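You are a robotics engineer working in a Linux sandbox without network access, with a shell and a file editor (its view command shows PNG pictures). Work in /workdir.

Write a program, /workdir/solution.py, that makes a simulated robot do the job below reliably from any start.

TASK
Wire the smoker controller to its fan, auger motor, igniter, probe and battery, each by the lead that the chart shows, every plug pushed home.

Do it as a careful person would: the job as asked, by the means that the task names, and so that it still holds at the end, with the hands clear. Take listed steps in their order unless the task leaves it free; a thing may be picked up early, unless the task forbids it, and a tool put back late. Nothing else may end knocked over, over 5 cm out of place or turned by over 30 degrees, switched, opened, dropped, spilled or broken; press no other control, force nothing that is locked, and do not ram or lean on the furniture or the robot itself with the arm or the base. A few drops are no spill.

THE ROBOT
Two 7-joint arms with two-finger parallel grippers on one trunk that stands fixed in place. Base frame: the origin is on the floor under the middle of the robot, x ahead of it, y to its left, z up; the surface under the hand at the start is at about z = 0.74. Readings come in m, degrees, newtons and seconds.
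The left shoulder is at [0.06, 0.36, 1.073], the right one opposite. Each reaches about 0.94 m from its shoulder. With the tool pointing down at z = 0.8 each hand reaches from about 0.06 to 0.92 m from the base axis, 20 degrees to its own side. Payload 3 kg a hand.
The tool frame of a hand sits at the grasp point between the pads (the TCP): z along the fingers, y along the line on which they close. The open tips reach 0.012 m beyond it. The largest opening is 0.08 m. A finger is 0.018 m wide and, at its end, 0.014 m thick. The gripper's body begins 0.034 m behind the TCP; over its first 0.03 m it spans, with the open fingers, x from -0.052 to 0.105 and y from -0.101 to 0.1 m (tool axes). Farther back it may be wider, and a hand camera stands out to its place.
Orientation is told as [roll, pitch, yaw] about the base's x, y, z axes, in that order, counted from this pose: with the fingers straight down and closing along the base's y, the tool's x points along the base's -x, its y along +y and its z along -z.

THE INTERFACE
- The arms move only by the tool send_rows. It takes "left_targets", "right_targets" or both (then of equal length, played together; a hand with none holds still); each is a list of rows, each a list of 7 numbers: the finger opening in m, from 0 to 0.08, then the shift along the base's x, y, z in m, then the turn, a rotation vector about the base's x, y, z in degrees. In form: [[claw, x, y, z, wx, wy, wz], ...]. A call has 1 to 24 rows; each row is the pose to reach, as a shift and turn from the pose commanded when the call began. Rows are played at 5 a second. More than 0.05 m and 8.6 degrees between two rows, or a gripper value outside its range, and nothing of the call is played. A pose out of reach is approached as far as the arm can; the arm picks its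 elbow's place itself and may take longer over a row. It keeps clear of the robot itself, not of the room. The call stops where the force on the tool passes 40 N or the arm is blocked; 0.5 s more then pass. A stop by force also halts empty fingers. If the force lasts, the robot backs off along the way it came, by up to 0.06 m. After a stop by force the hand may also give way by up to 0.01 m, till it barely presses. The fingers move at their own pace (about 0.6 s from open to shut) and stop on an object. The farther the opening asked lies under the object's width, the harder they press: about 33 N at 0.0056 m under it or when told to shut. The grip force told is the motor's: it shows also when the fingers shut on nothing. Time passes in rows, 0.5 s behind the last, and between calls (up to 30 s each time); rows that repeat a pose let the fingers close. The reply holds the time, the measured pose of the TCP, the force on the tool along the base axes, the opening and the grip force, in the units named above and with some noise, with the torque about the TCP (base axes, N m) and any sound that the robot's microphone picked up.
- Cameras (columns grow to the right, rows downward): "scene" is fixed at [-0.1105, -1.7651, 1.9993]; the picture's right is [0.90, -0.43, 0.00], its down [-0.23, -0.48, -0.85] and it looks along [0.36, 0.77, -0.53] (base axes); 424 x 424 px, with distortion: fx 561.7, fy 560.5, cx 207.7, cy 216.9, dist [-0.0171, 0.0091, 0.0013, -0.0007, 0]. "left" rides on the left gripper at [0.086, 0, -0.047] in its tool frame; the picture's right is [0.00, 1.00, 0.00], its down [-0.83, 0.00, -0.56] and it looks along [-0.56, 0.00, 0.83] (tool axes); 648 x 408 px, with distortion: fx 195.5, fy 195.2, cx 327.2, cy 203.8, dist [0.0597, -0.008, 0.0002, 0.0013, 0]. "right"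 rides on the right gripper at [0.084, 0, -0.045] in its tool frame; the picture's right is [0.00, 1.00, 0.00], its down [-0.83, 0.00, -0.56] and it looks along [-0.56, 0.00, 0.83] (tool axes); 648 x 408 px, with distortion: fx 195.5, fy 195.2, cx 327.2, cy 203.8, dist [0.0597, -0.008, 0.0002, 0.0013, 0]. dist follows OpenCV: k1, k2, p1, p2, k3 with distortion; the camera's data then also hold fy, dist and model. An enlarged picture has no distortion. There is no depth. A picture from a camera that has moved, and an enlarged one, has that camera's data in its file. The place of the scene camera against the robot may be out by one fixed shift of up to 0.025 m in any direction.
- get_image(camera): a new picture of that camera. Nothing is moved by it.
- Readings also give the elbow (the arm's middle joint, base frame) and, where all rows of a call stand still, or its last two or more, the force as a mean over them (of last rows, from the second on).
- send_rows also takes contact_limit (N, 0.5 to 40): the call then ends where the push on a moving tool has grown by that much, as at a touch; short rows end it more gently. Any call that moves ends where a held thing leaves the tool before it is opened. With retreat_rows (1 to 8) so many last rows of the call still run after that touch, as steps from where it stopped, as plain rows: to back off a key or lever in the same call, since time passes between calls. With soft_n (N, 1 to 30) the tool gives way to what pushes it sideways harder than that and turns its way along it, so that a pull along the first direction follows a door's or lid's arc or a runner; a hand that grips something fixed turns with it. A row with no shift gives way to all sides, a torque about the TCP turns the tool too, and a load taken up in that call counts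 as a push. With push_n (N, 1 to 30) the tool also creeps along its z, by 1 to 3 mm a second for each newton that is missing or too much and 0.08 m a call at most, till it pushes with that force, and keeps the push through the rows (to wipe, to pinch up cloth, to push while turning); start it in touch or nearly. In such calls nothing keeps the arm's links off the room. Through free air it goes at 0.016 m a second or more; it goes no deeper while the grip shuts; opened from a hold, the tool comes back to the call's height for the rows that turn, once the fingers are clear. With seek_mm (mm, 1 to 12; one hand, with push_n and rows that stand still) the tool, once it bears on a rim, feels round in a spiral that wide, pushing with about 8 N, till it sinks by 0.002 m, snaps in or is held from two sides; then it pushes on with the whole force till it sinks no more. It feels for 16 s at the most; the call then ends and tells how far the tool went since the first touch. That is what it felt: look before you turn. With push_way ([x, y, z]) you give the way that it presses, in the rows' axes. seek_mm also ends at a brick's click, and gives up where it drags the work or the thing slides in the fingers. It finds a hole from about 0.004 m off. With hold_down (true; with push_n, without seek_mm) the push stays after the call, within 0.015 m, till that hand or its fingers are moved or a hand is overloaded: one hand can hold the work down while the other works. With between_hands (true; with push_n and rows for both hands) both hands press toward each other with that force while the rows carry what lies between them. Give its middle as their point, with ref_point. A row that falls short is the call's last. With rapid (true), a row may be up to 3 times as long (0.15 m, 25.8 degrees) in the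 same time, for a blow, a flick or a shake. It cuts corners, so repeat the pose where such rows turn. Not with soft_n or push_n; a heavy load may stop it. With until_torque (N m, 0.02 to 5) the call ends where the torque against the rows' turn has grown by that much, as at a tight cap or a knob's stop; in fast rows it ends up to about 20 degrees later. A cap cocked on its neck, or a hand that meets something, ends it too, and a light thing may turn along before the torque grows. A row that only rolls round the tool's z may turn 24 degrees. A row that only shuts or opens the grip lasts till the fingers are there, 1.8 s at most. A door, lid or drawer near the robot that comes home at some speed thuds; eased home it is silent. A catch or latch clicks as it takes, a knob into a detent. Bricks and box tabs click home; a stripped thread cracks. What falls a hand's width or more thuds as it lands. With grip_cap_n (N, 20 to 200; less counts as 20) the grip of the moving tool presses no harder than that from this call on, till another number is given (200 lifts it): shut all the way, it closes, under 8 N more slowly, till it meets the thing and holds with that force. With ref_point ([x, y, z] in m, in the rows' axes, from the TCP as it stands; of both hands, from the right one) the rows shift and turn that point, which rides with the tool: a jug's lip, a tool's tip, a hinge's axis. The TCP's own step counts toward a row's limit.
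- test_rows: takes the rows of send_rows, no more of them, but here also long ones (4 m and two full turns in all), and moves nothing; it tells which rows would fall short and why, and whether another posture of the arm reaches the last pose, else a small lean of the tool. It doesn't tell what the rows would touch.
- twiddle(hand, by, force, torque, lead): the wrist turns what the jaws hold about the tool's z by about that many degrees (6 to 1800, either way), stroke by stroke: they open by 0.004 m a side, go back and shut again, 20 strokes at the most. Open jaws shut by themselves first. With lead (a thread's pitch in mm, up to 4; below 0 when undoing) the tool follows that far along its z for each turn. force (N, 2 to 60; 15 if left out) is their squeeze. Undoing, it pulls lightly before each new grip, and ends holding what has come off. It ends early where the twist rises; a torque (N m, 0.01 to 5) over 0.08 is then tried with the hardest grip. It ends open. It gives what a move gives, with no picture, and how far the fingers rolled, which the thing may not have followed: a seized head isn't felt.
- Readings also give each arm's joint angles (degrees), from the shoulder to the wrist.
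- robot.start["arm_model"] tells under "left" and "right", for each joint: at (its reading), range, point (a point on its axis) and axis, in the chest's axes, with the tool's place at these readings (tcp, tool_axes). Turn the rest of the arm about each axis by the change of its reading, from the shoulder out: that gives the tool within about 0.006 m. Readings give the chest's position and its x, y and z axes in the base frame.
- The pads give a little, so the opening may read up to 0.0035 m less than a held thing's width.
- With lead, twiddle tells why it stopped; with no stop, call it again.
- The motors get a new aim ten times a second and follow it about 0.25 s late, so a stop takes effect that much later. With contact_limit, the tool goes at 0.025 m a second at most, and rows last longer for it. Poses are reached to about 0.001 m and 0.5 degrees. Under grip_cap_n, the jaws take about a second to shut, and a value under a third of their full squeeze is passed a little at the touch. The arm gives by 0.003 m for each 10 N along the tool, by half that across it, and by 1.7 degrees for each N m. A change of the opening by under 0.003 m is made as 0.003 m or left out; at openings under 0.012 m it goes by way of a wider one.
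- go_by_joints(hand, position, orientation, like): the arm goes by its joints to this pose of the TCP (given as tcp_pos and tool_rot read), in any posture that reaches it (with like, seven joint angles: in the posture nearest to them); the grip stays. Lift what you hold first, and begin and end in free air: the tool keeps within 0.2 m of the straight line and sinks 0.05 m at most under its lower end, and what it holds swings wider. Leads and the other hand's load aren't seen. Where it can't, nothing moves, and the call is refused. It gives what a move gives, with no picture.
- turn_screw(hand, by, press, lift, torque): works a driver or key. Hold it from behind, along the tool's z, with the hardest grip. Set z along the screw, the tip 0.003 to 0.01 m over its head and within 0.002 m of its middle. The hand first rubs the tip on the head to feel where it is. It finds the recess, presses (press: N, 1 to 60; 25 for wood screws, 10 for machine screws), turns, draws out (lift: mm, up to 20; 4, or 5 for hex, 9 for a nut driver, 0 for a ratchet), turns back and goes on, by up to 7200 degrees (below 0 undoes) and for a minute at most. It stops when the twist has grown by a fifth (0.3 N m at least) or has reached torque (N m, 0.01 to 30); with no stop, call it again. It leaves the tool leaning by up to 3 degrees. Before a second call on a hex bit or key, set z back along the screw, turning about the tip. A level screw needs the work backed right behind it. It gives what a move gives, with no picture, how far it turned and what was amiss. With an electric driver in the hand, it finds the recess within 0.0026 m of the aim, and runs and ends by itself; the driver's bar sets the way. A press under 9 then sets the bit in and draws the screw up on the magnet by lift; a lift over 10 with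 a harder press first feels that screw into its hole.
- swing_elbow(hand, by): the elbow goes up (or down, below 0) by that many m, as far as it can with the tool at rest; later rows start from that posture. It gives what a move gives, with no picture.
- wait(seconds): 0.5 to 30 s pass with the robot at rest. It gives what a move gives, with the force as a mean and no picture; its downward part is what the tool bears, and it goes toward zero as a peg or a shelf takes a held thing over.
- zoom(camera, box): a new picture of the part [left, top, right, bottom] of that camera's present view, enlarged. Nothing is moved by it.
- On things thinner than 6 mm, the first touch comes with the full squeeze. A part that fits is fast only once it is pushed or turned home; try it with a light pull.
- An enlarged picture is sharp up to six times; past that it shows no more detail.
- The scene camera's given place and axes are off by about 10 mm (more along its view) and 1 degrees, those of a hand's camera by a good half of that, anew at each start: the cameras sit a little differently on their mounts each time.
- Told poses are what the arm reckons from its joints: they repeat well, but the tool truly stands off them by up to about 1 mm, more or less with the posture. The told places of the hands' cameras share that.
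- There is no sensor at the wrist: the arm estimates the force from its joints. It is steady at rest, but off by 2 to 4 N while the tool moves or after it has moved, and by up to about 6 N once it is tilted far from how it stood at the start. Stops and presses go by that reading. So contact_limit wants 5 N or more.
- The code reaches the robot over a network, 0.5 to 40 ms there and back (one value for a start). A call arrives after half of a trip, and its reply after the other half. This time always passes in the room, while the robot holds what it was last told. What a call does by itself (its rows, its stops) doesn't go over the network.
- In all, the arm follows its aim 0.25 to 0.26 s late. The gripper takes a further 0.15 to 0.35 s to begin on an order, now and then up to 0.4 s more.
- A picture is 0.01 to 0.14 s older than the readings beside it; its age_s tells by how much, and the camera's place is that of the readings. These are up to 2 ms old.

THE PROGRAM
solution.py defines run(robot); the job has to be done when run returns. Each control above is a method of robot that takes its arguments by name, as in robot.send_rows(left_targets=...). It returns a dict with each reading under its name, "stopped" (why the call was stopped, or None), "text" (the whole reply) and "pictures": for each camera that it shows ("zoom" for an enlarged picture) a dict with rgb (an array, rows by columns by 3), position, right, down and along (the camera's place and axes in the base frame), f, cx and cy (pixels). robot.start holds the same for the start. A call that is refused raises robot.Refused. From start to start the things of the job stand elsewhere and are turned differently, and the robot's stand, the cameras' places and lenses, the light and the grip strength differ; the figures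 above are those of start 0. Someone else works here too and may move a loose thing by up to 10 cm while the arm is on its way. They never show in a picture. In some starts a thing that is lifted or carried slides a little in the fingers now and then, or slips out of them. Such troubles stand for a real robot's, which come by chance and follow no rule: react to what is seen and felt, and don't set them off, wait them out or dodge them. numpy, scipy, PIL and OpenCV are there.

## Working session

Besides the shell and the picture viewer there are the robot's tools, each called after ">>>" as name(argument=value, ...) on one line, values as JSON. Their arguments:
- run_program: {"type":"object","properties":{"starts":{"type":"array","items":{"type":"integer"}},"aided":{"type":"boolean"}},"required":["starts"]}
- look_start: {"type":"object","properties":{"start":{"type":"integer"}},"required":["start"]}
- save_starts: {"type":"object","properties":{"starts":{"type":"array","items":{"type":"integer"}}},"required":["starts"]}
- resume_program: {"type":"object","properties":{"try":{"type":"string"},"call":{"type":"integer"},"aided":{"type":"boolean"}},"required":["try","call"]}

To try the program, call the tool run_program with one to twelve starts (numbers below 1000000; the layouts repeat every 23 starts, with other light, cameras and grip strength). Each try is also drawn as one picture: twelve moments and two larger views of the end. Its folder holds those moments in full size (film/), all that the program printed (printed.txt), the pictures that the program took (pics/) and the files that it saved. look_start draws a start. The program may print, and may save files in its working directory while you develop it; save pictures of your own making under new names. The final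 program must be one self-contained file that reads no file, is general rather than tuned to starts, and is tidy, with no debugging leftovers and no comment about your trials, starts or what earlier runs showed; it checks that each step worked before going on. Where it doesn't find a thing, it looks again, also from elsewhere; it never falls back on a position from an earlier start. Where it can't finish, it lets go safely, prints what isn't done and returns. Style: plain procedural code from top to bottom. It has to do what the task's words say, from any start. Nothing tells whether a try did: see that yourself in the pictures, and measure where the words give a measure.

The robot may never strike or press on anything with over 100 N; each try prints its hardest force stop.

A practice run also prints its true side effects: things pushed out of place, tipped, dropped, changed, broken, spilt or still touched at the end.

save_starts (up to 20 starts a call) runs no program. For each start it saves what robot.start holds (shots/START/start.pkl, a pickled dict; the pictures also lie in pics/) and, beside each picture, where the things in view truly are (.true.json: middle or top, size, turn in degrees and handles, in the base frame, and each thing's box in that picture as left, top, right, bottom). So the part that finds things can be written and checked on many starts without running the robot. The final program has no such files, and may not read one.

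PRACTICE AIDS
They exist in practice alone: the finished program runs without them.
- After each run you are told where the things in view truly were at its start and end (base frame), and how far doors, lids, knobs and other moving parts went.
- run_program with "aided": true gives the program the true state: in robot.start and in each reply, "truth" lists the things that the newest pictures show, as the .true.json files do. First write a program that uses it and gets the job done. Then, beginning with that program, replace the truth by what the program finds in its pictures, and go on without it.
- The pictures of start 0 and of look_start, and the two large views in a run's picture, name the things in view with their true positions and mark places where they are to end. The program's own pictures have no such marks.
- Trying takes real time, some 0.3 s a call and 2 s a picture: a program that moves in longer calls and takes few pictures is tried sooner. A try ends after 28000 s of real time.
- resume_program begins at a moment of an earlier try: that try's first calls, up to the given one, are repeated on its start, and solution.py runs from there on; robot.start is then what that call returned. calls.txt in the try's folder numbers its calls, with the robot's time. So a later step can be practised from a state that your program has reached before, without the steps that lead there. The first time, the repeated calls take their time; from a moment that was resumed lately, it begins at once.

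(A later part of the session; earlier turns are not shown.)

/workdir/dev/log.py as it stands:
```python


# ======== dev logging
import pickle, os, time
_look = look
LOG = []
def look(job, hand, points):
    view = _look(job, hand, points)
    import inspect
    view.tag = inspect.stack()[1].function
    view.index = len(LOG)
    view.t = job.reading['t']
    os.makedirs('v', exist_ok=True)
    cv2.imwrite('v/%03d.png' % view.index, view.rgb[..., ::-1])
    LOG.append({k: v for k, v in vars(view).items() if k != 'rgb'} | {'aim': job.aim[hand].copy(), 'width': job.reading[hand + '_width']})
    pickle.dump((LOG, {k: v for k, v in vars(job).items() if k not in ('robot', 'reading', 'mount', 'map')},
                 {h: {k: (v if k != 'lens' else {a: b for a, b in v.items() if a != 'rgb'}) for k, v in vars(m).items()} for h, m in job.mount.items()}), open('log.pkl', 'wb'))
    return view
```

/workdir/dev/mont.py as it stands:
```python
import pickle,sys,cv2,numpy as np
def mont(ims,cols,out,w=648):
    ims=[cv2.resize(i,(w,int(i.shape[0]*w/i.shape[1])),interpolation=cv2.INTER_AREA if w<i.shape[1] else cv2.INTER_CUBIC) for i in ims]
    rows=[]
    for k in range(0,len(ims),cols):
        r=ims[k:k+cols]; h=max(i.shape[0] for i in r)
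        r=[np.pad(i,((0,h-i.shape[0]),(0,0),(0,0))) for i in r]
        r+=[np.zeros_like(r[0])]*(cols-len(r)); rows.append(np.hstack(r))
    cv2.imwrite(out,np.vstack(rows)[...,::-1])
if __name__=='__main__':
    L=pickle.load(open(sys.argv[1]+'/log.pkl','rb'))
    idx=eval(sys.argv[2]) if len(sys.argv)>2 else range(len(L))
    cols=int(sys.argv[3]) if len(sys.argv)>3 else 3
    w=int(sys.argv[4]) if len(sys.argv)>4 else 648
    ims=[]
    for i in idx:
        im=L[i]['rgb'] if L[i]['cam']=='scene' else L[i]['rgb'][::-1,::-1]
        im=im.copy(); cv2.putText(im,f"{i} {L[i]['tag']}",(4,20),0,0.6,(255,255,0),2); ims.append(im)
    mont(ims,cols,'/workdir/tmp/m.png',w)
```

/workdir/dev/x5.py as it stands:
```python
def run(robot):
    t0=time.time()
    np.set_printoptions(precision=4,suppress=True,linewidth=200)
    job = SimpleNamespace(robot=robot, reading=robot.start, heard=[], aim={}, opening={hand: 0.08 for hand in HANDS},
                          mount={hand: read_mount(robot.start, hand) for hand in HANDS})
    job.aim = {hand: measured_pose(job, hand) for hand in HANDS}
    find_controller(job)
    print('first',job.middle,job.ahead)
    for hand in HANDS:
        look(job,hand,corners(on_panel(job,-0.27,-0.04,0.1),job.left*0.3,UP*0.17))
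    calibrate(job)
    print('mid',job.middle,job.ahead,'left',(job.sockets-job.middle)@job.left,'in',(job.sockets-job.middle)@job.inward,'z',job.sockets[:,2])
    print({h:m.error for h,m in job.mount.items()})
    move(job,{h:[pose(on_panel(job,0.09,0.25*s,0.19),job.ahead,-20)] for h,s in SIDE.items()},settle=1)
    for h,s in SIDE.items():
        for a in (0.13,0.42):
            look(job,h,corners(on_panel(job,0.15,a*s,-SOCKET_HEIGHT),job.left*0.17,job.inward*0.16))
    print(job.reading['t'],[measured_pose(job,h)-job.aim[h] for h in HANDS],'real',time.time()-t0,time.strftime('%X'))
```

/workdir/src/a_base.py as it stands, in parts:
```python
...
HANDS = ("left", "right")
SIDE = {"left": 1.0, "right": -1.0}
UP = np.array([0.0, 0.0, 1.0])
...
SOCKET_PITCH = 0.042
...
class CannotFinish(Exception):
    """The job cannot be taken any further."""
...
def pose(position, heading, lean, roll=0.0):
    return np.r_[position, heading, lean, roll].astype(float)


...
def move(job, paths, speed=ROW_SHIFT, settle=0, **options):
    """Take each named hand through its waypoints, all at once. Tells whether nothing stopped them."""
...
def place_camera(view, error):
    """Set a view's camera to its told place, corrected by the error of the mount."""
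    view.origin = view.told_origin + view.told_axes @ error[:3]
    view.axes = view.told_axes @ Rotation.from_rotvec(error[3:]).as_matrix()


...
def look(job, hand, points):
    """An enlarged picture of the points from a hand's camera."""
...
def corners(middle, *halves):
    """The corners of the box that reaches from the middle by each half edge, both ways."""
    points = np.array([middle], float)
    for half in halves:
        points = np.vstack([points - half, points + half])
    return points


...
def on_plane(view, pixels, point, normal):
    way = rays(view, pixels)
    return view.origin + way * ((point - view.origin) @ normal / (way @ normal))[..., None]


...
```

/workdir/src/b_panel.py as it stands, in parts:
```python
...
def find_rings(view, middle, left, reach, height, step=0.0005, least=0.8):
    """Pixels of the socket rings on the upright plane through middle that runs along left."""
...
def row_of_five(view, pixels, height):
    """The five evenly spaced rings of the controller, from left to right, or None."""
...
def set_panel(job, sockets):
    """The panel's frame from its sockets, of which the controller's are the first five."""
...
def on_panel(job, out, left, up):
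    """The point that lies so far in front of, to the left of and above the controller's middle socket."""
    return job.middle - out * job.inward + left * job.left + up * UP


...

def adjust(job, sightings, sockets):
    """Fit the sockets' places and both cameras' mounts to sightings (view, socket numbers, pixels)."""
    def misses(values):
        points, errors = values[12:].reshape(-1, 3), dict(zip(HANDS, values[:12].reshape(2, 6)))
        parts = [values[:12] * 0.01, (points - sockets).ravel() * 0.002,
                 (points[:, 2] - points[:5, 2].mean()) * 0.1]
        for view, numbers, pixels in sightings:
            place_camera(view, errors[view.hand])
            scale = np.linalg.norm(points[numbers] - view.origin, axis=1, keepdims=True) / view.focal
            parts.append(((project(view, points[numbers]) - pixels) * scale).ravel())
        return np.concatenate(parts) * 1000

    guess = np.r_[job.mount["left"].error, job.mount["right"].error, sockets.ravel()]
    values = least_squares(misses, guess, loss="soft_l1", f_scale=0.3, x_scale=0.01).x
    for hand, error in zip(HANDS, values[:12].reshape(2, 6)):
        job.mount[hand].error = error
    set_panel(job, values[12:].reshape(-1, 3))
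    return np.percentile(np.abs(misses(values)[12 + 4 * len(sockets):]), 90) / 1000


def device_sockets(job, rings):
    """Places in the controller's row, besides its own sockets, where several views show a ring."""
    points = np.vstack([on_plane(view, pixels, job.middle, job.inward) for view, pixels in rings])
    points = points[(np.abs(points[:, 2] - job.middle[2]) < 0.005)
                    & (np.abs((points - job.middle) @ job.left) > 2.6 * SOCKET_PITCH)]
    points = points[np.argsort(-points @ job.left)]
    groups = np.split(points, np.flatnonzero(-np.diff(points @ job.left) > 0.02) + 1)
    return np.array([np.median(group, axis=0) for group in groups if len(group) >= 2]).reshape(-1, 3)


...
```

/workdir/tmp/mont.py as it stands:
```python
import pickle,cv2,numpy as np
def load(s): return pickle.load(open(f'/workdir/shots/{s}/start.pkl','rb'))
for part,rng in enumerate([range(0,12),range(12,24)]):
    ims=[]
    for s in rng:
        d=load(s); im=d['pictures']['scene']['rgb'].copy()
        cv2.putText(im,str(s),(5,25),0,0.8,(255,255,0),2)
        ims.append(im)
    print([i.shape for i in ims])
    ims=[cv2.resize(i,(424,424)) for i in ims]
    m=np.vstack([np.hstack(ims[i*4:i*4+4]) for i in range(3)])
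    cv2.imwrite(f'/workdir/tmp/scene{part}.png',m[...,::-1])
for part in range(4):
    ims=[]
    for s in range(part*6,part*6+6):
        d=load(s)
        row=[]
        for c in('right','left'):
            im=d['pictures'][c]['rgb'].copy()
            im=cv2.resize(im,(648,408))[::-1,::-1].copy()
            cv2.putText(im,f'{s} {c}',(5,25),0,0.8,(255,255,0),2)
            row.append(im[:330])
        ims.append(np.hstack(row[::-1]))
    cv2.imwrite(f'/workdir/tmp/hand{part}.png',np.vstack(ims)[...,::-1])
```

>>> run_program(starts=[0,1,5])

```text
start 0: the program ran to its end; ended at 24 s after 59 calls; force stops 0; side effects: none; picture: runs/008_start0/film.png
truly, at the start (base frame, m): orange lead middle [0.634, -0.281, 0.745]; orange plug middle [0.575, -0.388, 0.746], turned 162.0 degrees; orange plug middle [0.616, -0.395, 0.746], turned 156.0 degrees; red lead middle [0.538, 0.132, 0.743]; red plug middle [0.575, 0.245, 0.746], turned -29.0 degrees; red plug middle [0.615, 0.226, 0.747], turned -45.0 degrees; purple lead middle [0.686, -0.377, 0.744]; purple plug middle [0.69, -0.493, 0.746], turned 11.0 degrees; purple plug middle [0.733, -0.491, 0.746], turned 14.0 degrees; green lead middle [0.632, 0.239, 0.742]; green plug middle [0.667, 0.354, 0.746], turned 14.0 degrees; green plug middle [0.706, 0.334, 0.746], turned 57.0 degrees; white lead middle [0.747, -0.172, 0.742]; white plug middle [0.714, -0.057, 0.746], turned 59.0 degrees; white plug middle [0.757, -0.053, 0.746], turned 26.0 degrees
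truly, at the end (base frame, m): orange lead middle [0.634, -0.281, 0.745]; orange plug middle [0.575, -0.388, 0.746], turned 162.0 degrees; orange plug middle [0.616, -0.395, 0.746], turned 156.0 degrees; red lead middle [0.538, 0.132, 0.743]; red plug middle [0.575, 0.245, 0.746], turned -29.0 degrees; red plug middle [0.615, 0.226, 0.747], turned -45.0 degrees; purple lead middle [0.686, -0.377, 0.744]; purple plug middle [0.69, -0.493, 0.746], turned 11.0 degrees; purple plug middle [0.733, -0.491, 0.746], turned 14.0 degrees; green lead middle [0.632, 0.239, 0.742]; green plug middle [0.667, 0.354, 0.746], turned 14.0 degrees; green plug middle [0.706, 0.334, 0.746], turned 57.0 degrees; white lead middle [0.747, -0.172, 0.742]; white plug middle [0.714, -0.057, 0.746], turned 59.0 degrees; white plug middle [0.757, -0.053, 0.746], turned 26.0 degrees; wiring chart middle [1.07, -0.134, 0.873], turned -86.0 degrees
first [ 0.7944 -0.0484  0.7873] -0.6194768503621219
mid [ 0.79   -0.0503  0.7855] -0.10359037194088612 left [ 0.084   0.0419 -0.0002 -0.042  -0.0838  0.3464  0.2161 -0.189  -0.2735 -0.3702] in [ 0.0004  0.0002 -0.0001 -0.0002 -0.0004 -0.0004 -0.     -0.0002 -0.     -0.0001] z [0.7853 0.7854 0.7855 0.7855 0.7856 0.7864 0.786  0.7855 0.7855 0.7854]
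{'left': array([-0.0034, -0.0049, -0.0015,  0.0012,  0.0007, -0.0038]), 'right': array([ 0.003 ,  0.0031, -0.0159, -0.0062,  0.0088, -0.0041])}
23.7 [array([ 0.0004, -0.0004,  0.0002,  0.0062, -0.0003, -0.2819]), array([-0.0005, -0.0002,  0.0001,  0.0375,  0.2   , -0.0941])] real 39.25821328163147 13:10:28

start 1: the program ran to its end; ended at 15 s after 34 calls; force stops 0; side effects: none; picture: runs/008_start1/film.png
truly, at the start (base frame, m): orange lead middle [0.552, -0.032, 0.742]; orange plug middle [0.571, -0.15, 0.746], turned -166.0 degrees; orange plug middle [0.613, -0.135, 0.746], turned -167.0 degrees; red lead middle [0.618, 0.187, 0.742]; red plug middle [0.588, 0.303, 0.746], turned 173.0 degrees; red plug middle [0.632, 0.306, 0.746], turned 25.0 degrees; purple lead middle [0.708, -0.198, 0.742]; purple plug middle [0.653, -0.305, 0.746], turned 60.0 degrees; purple plug middle [0.695, -0.317, 0.746], turned 156.0 degrees; green lead middle [0.691, 0.342, 0.742]; green plug middle [0.661, 0.457, 0.746], turned 57.0 degrees; green plug middle [0.704, 0.46, 0.746], turned 24.0 degrees; white lead middle [0.692, -0.002, 0.742]; white plug middle [0.667, 0.115, 0.746], turned 54.0 degrees; white plug middle [0.711, 0.117, 0.746], turned 30.0 degrees
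truly, at the end (base frame, m): orange lead middle [0.552, -0.032, 0.742]; orange plug middle [0.571, -0.15, 0.746], turned -166.0 degrees; orange plug middle [0.613, -0.135, 0.746], turned -167.0 degrees; red lead middle [0.618, 0.187, 0.742]; red plug middle [0.588, 0.303, 0.746], turned 173.0 degrees; red plug middle [0.632, 0.306, 0.746], turned 25.0 degrees; purple lead middle [0.708, -0.198, 0.742]; purple plug middle [0.653, -0.305, 0.746], turned 60.0 degrees; purple plug middle [0.695, -0.317, 0.746], turned 156.0 degrees; green lead middle [0.691, 0.342, 0.742]; green plug middle [0.661, 0.457, 0.746], turned 57.0 degrees; green plug middle [0.704, 0.46, 0.746], turned 24.0 degrees; white lead middle [0.692, -0.002, 0.742]; white plug middle [0.667, 0.115, 0.746], turned 54.0 degrees; white plug middle [0.711, 0.117, 0.746], turned 30.0 degrees; wiring chart middle [1.096, -0.002, 0.873], turned -93.0 degrees
first [0.7784 0.1064 0.7873] -0.14583034608354992
mid [0.7882 0.101  0.7868] -0.4567456905817556 left [ 0.0836  0.0415 -0.0001 -0.0417 -0.0833  0.3467  0.2134 -0.1884 -0.2732 -0.3696] in [-0.0006 -0.0004 -0.0001  0.0004  0.0007  0.0028  0.0038  0.0021  0.0032  0.002 ] z [0.7872 0.7871 0.7869 0.7866 0.7864 0.7857 0.7851 0.7858 0.7852 0.7857]
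{'left': array([-0.0092, -0.004 ,  0.0098, -0.0271,  0.0108,  0.0177]), 'right': array([-0.0064, -0.008 ,  0.0124, -0.0093,  0.0019,  0.0101])}
14.4 [array([ 0.0001,  0.0002, -0.    , -0.0433, -0.1   ,  0.    ]), array([ 0.0001,  0.0004, -0.    , -0.0778, -0.2   ,  0.0938])] real 24.525038957595825 13:10:13

start 5: the program ran to its end; ended at 15 s after 34 calls; force stops 0; side effects: none; picture: runs/008_start5/film.png
truly, at the start (base frame, m): orange lead middle [0.534, -0.095, 0.741]; orange plug middle [0.582, -0.205, 0.746], turned -146.0 degrees; orange plug middle [0.618, -0.18, 0.746], turned -146.0 degrees; red lead middle [0.645, 0.271, 0.742]; red plug middle [0.62, 0.388, 0.746], turned 169.0 degrees; red plug middle [0.664, 0.389, 0.746], turned 29.0 degrees; purple lead middle [0.727, -0.231, 0.742]; purple plug middle [0.672, -0.337, 0.746], turned 59.0 degrees; purple plug middle [0.714, -0.35, 0.746], turned 156.0 degrees; green lead middle [0.735, 0.245, 0.742]; green plug middle [0.7, 0.359, 0.746], turned 67.0 degrees; green plug middle [0.744, 0.364, 0.746], turned 64.0 degrees; white lead middle [0.717, 0.026, 0.742]; white plug middle [0.708, 0.145, 0.746], turned 55.0 degrees; white plug middle [0.751, 0.14, 0.747], turned 52.0 degrees
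truly, at the end (base frame, m): orange lead middle [0.534, -0.095, 0.741]; orange plug middle [0.582, -0.205, 0.746], turned -146.0 degrees; orange plug middle [0.618, -0.18, 0.746], turned -146.0 degrees; red lead middle [0.645, 0.271, 0.742]; red plug middle [0.62, 0.388, 0.746], turned 169.0 degrees; red plug middle [0.664, 0.389, 0.746], turned 29.0 degrees; purple lead middle [0.727, -0.231, 0.742]; purple plug middle [0.672, -0.337, 0.746], turned 59.0 degrees; purple plug middle [0.714, -0.35, 0.746], turned 156.0 degrees; green lead middle [0.735, 0.245, 0.742]; green plug middle [0.7, 0.359, 0.746], turned 67.0 degrees; green plug middle [0.744, 0.364, 0.746], turned 64.0 degrees; white lead middle [0.717, 0.026, 0.742]; white plug middle [0.708, 0.145, 0.746], turned 55.0 degrees; white plug middle [0.751, 0.14, 0.747], turned 52.0 degrees; wiring chart middle [1.082, -0.041, 0.873], turned -84.0 degrees
first [0.7862 0.0513 0.7873] 0.29524357046625366
mid [0.7901 0.0478 0.7854] -0.06286907249268434 left [ 0.0845  0.0421 -0.0004 -0.0422 -0.0841  0.348   0.2174 -0.1895 -0.2743 -0.3713] in [ 0.0006  0.0003 -0.0001 -0.0002 -0.0006 -0.0005 -0.0004 -0.0002 -0.0002 -0.0002] z [0.7851 0.7854 0.7854 0.7855 0.7857 0.786  0.7859 0.7857 0.7857 0.7857]
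{'left': array([ 0.0022, -0.0005,  0.0043, -0.0029, -0.0106,  0.0021]), 'right': array([-0.0043,  0.0051, -0.0041, -0.0049, -0.0024, -0.0051])}
14.9 [array([ 0.0004,  0.    ,  0.0006, -0.1712,  0.1   ,  0.094 ]), array([-0.0003,  0.0005,  0.0007,  0.0288,  0.1   ,  0.094 ])] real 24.521870613098145 13:10:13
```

```bash
cd /workdir; ls runs; tail -n 20 runs/0{08,09,10}*/printed.txt
```

```text
002_start1
004_start0
005_start0
006_start0
007_start0
008_start0
008_start1
008_start5
==> runs/008_start0/printed.txt <==
first [ 0.7944 -0.0484  0.7873] -0.6194768503621219
mid [ 0.79   -0.0503  0.7855] -0.10359037194088612 left [ 0.084   0.0419 -0.0002 -0.042  -0.0838  0.3464  0.2161 -0.189  -0.2735 -0.3702] in [ 0.0004  0.0002 -0.0001 -0.0002 -0.0004 -0.0004 -0.     -0.0002 -0.     -0.0001] z [0.7853 0.7854 0.7855 0.7855 0.7856 0.7864 0.786  0.7855 0.7855 0.7854]
{'left': array([-0.0034, -0.0049, -0.0015,  0.0012,  0.0007, -0.0038]), 'right': array([ 0.003 ,  0.0031, -0.0159, -0.0062,  0.0088, -0.0041])}
23.7 [array([ 0.0004, -0.0004,  0.0002,  0.0062, -0.0003, -0.2819]), array([-0.0005, -0.0002,  0.0001,  0.0375,  0.2   , -0.0941])] real 39.25821328163147 13:10:28

==> runs/008_start1/printed.txt <==
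first [0.7784 0.1064 0.7873] -0.14583034608354992
mid [0.7882 0.101  0.7868] -0.4567456905817556 left [ 0.0836  0.0415 -0.0001 -0.0417 -0.0833  0.3467  0.2134 -0.1884 -0.2732 -0.3696] in [-0.0006 -0.0004 -0.0001  0.0004  0.0007  0.0028  0.0038  0.0021  0.0032  0.002 ] z [0.7872 0.7871 0.7869 0.7866 0.7864 0.7857 0.7851 0.7858 0.7852 0.7857]
{'left': array([-0.0092, -0.004 ,  0.0098, -0.0271,  0.0108,  0.0177]), 'right': array([-0.0064, -0.008 ,  0.0124, -0.0093,  0.0019,  0.0101])}
14.4 [array([ 0.0001,  0.0002, -0.    , -0.0433, -0.1   ,  0.    ]), array([ 0.0001,  0.0004, -0.    , -0.0778, -0.2   ,  0.0938])] real 24.525038957595825 13:10:13

==> runs/008_start5/printed.txt <==
first [0.7862 0.0513 0.7873] 0.29524357046625366
mid [0.7901 0.0478 0.7854] -0.06286907249268434 left [ 0.0845  0.0421 -0.0004 -0.0422 -0.0841  0.348   0.2174 -0.1895 -0.2743 -0.3713] in [ 0.0006  0.0003 -0.0001 -0.0002 -0.0006 -0.0005 -0.0004 -0.0002 -0.0002 -0.0002] z [0.7851 0.7854 0.7854 0.7855 0.7857 0.786  0.7859 0.7857 0.7857 0.7857]
{'left': array([ 0.0022, -0.0005,  0.0043, -0.0029, -0.0106,  0.0021]), 'right': array([-0.0043,  0.0051, -0.0041, -0.0049, -0.0024, -0.0051])}
14.9 [array([ 0.0004,  0.    ,  0.0006, -0.1712,  0.1   ,  0.094 ]), array([-0.0003,  0.0005,  0.0007,  0.0288,  0.1   ,  0.094 ])] real 24.521870613098145 13:10:13tail: cannot open 'runs/009*/printed.txt' for reading: No such file or directory
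tail: cannot open 'runs/010*/printed.txt' for reading: No such file or directory
```

```bash
cd /workdir
cat > dev/lib.py <<'E'
import pickle,glob,sys,os
exec(''.join(open(f).read() for f in sorted(glob.glob('/workdir/src/[a-y]_*.py'))))
sys.path.insert(0,'/workdir/dev')
from mont import mont
np.set_printoptions(precision=4,suppress=True,linewidth=200)
class View(SimpleNamespace):
    @property
    def rgb(self):
        if '_rgb' not in self.__dict__: self._rgb=cv2.imread('%s/v/%03d.png'%(self.run,self.index))[...,::-1].copy()
        return self._rgb
def load(run):
    if not os.path.isdir(run): run='/workdir/runs/'+run
    L,j,m=pickle.load(open(run+'/log.pkl','rb'))
    job=SimpleNamespace(**j); job.mount={h:SimpleNamespace(**v) for h,v in m.items()}
    V=[View(run=run,**l) for l in L]
    for v in V: place_camera(v,job.mount[v.hand].error)
    return job,V
def show(ims,cols=4,w=480,labels=None,flip=False,out='/workdir/tmp/m.png'):
    o=[]
    for k,im in enumerate(ims):
        im=(im[::-1,::-1] if flip else im).copy()
        if labels is not None: cv2.putText(im,str(labels[k]),(4,int(22*im.shape[1]/w)),0,0.6*im.shape[1]/w,(255,255,0),max(1,int(1.5*im.shape[1]/w)))
        o.append(im)
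    mont(o,cols,out,w)
E
cat > tmp/a.py <<'E'
exec(open('/workdir/dev/lib.py').read())
job,V=load('008_start1')
ims=[]
for v in V:
    im=v.rgb.copy()
    if v.tag=='calibrate':
        for p in find_rings(v,job.middle,job.left,0.5,0.04): cv2.circle(im,tuple(int(a) for a in p),12,(0,255,0),1)
    ims.append(im)
print([(v.index,v.tag,v.rgb.shape[:2],v.focal) for v in V])
show(ims[:24],4,440,[f'{v.index} {v.hand}' for v in V],True)
E
python3 tmp/a.py
```

```text
[(0, 'find_controller', (411, 648), 476.6), (1, 'run', (411, 648), 505.2), (2, 'run', (411, 648), 506.9), (3, 'calibrate', (411, 648), 1111.0), (4, 'calibrate', (411, 648), 403.6), (5, 'calibrate', (411, 648), 1108.0), (6, 'calibrate', (411, 648), 393.8), (7, 'calibrate', (411, 648), 811.7), (8, 'calibrate', (411, 648), 407.2), (9, 'calibrate', (411, 648), 811.0), (10, 'calibrate', (411, 648), 397.2), (11, 'calibrate', (411, 648), 492.7), (12, 'calibrate', (411, 648), 449.6), (13, 'calibrate', (411, 648), 496.6), (14, 'calibrate', (411, 648), 442.9), (15, 'calibrate', (411, 648), 514.9), (16, 'calibrate', (411, 648), 371.6), (17, 'calibrate', (411, 648), 512.9), (18, 'calibrate', (411, 648), 367.6), (19, 'calibrate', (411, 648), 976.7), (20, 'calibrate', (411, 648), 376.4), (21, 'calibrate', (411, 648), 981.4), (22, 'calibrate', (411, 648), 380.1), (23, 'run', (411, 648), 337.7), (24, 'run', (411, 648), 335.1), (25, 'run', (411, 648), 338.2), (26, 'run', (411, 648), 334.5)]
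```

View /workdir/tmp/m.png

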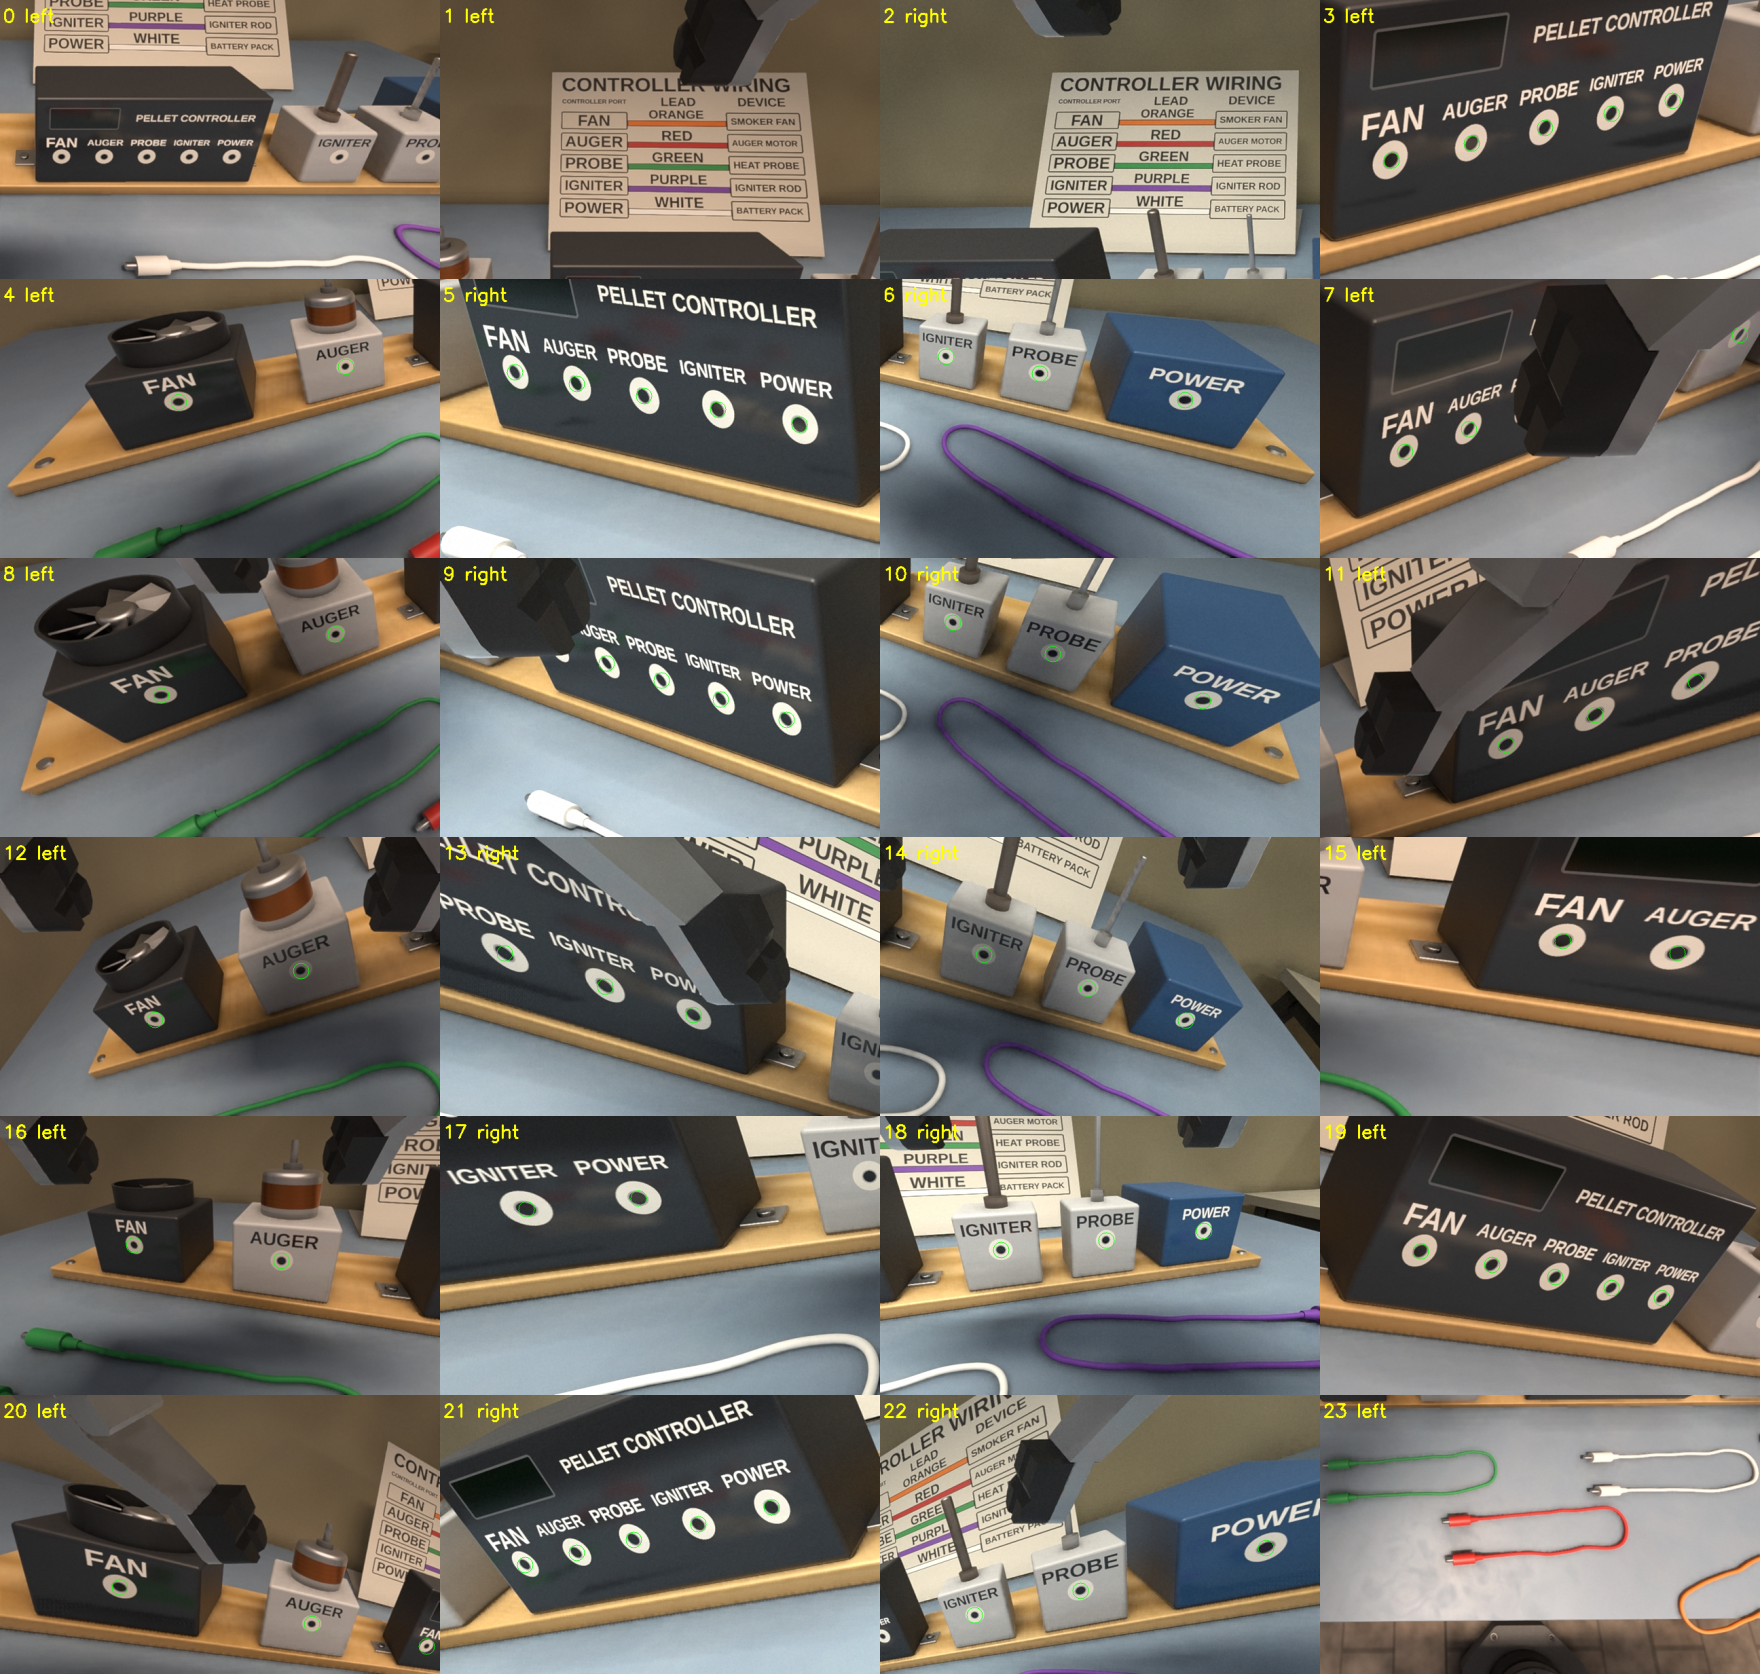

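```bash
cd /workdir && python3 - <<'E'
s=open('src/b_panel.py').read()
a=s.index('def device_sockets'); 
s=s[:a]+'''def device_sockets(job, rings, gate):
    """Places in the controller's row, besides its own sockets, where several views show a ring."""
    points = np.vstack([on_plane(view, pixels, job.middle, job.inward) for view, pixels in rings])
    points = points[(np.abs(points[:, 2] - job.middle[2]) < gate)
                    & (np.abs((points - job.middle) @ job.left) > 2.8 * SOCKET_PITCH)]
    points = points[np.argsort(-points @ job.left)]
    groups = np.split(points, np.flatnonzero(-np.diff(points @ job.left) > 0.025) + 1)
    return np.array([np.median(group, axis=0) for group in groups if len(group) >= 3]).reshape(-1, 3)


def fit_panel(job, rings):
    """Match the rings seen to sockets and fit, ever more strictly. Tells whether all ten agree well."""
    rows = [(view, row_of_five(view, pixels, job.middle[2])) for view, pixels in rings]
    rows = [(view, np.arange(5), row) for view, row in rows if row is not None]
    if len({view.hand for view, _, _ in rows}) < 2:
        return False
    miss = adjust(job, rows, job.sockets[:5], 0.06)
    for gate in (0.014, 0.008, 0.004):
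        for view, _ in rings:
            place_camera(view, job.mount[view.hand].error)
        sockets = np.vstack([job.sockets[:5], device_sockets(job, rings, gate)])
        sightings = []
        for view, pixels in rings:
            gaps = np.linalg.norm(on_plane(view, pixels, job.middle, job.inward)[:, None] - sockets, axis=2)
            near, numbers = np.nonzero(gaps < gate)
            sightings.append((view, numbers, pixels[near]))
        miss = adjust(job, sightings, sockets, 0.02)
    return len(job.sockets) == 10 and miss < 0.001


def calibrate(job):
    """See the sockets from differently turned hands; that gives their places and the cameras' mounts."""
    stations = [(0.14, 0.22, 0.13, 25, 30, 0), (0.10, 0.21, 0.16, 35, 0, 0), (0.10, 0.21, 0.13, 0, 15, 24),
                (0.09, 0.23, 0.08, -20, 30, 0), (0.13, 0.22, 0.12, 20, 28, -24)]
    rings = []
    for extra in (0.0, 0.03, -0.02):
        for out, aside, up, turn, lean, roll in stations:
            move(job, {hand: [pose(on_panel(job, out + abs(extra), (aside + extra) * side, up),
                                   job.ahead - turn * side, lean, roll * side)]
                       for hand, side in SIDE.items()}, settle=1)
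            for hand, side in SIDE.items():
                for aside, reach in ((0.0, 0.12), (0.3 * side, 0.18)):
                    middle = on_panel(job, 0, aside, 0)
                    view = look(job, hand, corners(middle, job.left * reach, UP * 0.045))
                    rings.append((view, find_rings(view, middle, job.left, reach + 0.04, 0.04)))
        if fit_panel(job, rings):
            return [view for view, _ in rings]
    raise CannotFinish("the ten sockets were not found")


'''
s=s.replace("def adjust(job, sightings, sockets):","def adjust(job, sightings, sockets, caution):").replace("values[:12] * 0.01,","values[:12] * caution,")
open('src/b_panel.py','w').write(s)
E
cat > tmp/a.py <<'E'
exec(open('/workdir/dev/lib.py').read())
import time
for run in sys.argv[1:]:
    job,V=load(run)
    for h in HANDS: job.mount[h].error=np.zeros(6)
    for v in V: place_camera(v,np.zeros(6))
    v=[v for v in V if v.tag=='find_controller'][-1]; H=0.7873
    set_panel(job,on_plane(v,row_of_five(v,find_rings(v,np.array([0.8,0,H]),np.array([0,1.,0]),0.4,0.1,0.0008,0.7),H),UP*H,UP))
    t=time.time()
    rings=[(v,find_rings(v,job.middle,job.left,0.5,0.04)) for v in V if v.tag=='calibrate'][:20]
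    ok=fit_panel(job,rings)
    print(run,ok,round(time.time()-t,1),job.middle,round(job.ahead,2),'left',((job.sockets-job.middle)@job.left*1e3).round(1),'in',((job.sockets-job.middle)@job.inward*1e3).round(1),'z',((job.sockets[:,2]-job.middle[2])*1e3).round(1))
    print('    ',{h:m.error for h,m in job.mount.items()})
E
python3 tmp/a.py 008_start0 008_start1 008_start5
```

```text
008_start0 True 3.3 [ 0.7905 -0.0495  0.7852] -0.2 left [  84.    41.9   -0.1  -41.9  -83.9  346.7  215.6 -189.9 -274.6 -371.3] in [ 0.  -0.  -0.2  0.1  0.1 -0.8  0.5 -0.1 -0.3 -0.4] z [ 0.1  0.1  0.1 -0.1 -0.2  0.9 -0.1  0.  -0.  -0.2]
     {'left': array([-0.004 , -0.0048, -0.0013,  0.0016,  0.0051, -0.0039]), 'right': array([ 0.0026,  0.0026, -0.0164, -0.0074,  0.0097, -0.0027])}
008_start1 True 2.2 [0.7888 0.1003 0.7872] -0.21 left [  83.5   41.7    0.   -41.8  -83.4  345.7  214.2 -188.4 -272.9 -370.1] in [-0.2 -0.1  0.1  0.1  0.1  2.1  2.2  0.5  1.6  2.3] z [ 0.2  0.1 -0.  -0.1 -0.1 -0.7 -0.9 -0.5 -1.1 -1.7]
     {'left': array([-0.0081,  0.0059,  0.0103,  0.0057,  0.0054,  0.0007]), 'right': array([-0.0068, -0.0069,  0.0126, -0.0079,  0.0011,  0.0096])}
008_start5 True 1.7 [0.7901 0.0478 0.7855] -0.07 left [  84.5   42.1   -0.4  -42.1  -84.1  348.   217.4 -189.5 -274.3 -371.3] in [ 0.6  0.2 -0.1 -0.2 -0.5 -0.5 -0.4 -0.2 -0.2 -0.2] z [-0.3 -0.1 -0.   0.1  0.3  0.5  0.4  0.2  0.2  0.3]
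     {'left': array([ 0.0021, -0.0005,  0.0042, -0.0029, -0.0103,  0.002 ]), 'right': array([-0.0043,  0.0051, -0.0041, -0.005 , -0.0023, -0.0051])}
```

```bash
cd /workdir && sed -i 's/on_panel(job,0.09,0.25\*s,0.19)/on_panel(job,0.09,0.27*s,0.19)/; s/for a in (0.13,0.42)/for a in (0.13,0.44)/; s/job.left\*0.17,job.inward\*0.16/job.left*0.18,job.inward*0.165/' dev/x5.py && cat src/a_base.py src/b_panel.py dev/log.py dev/x5.py > solution.py
```

```text
(no output)
```

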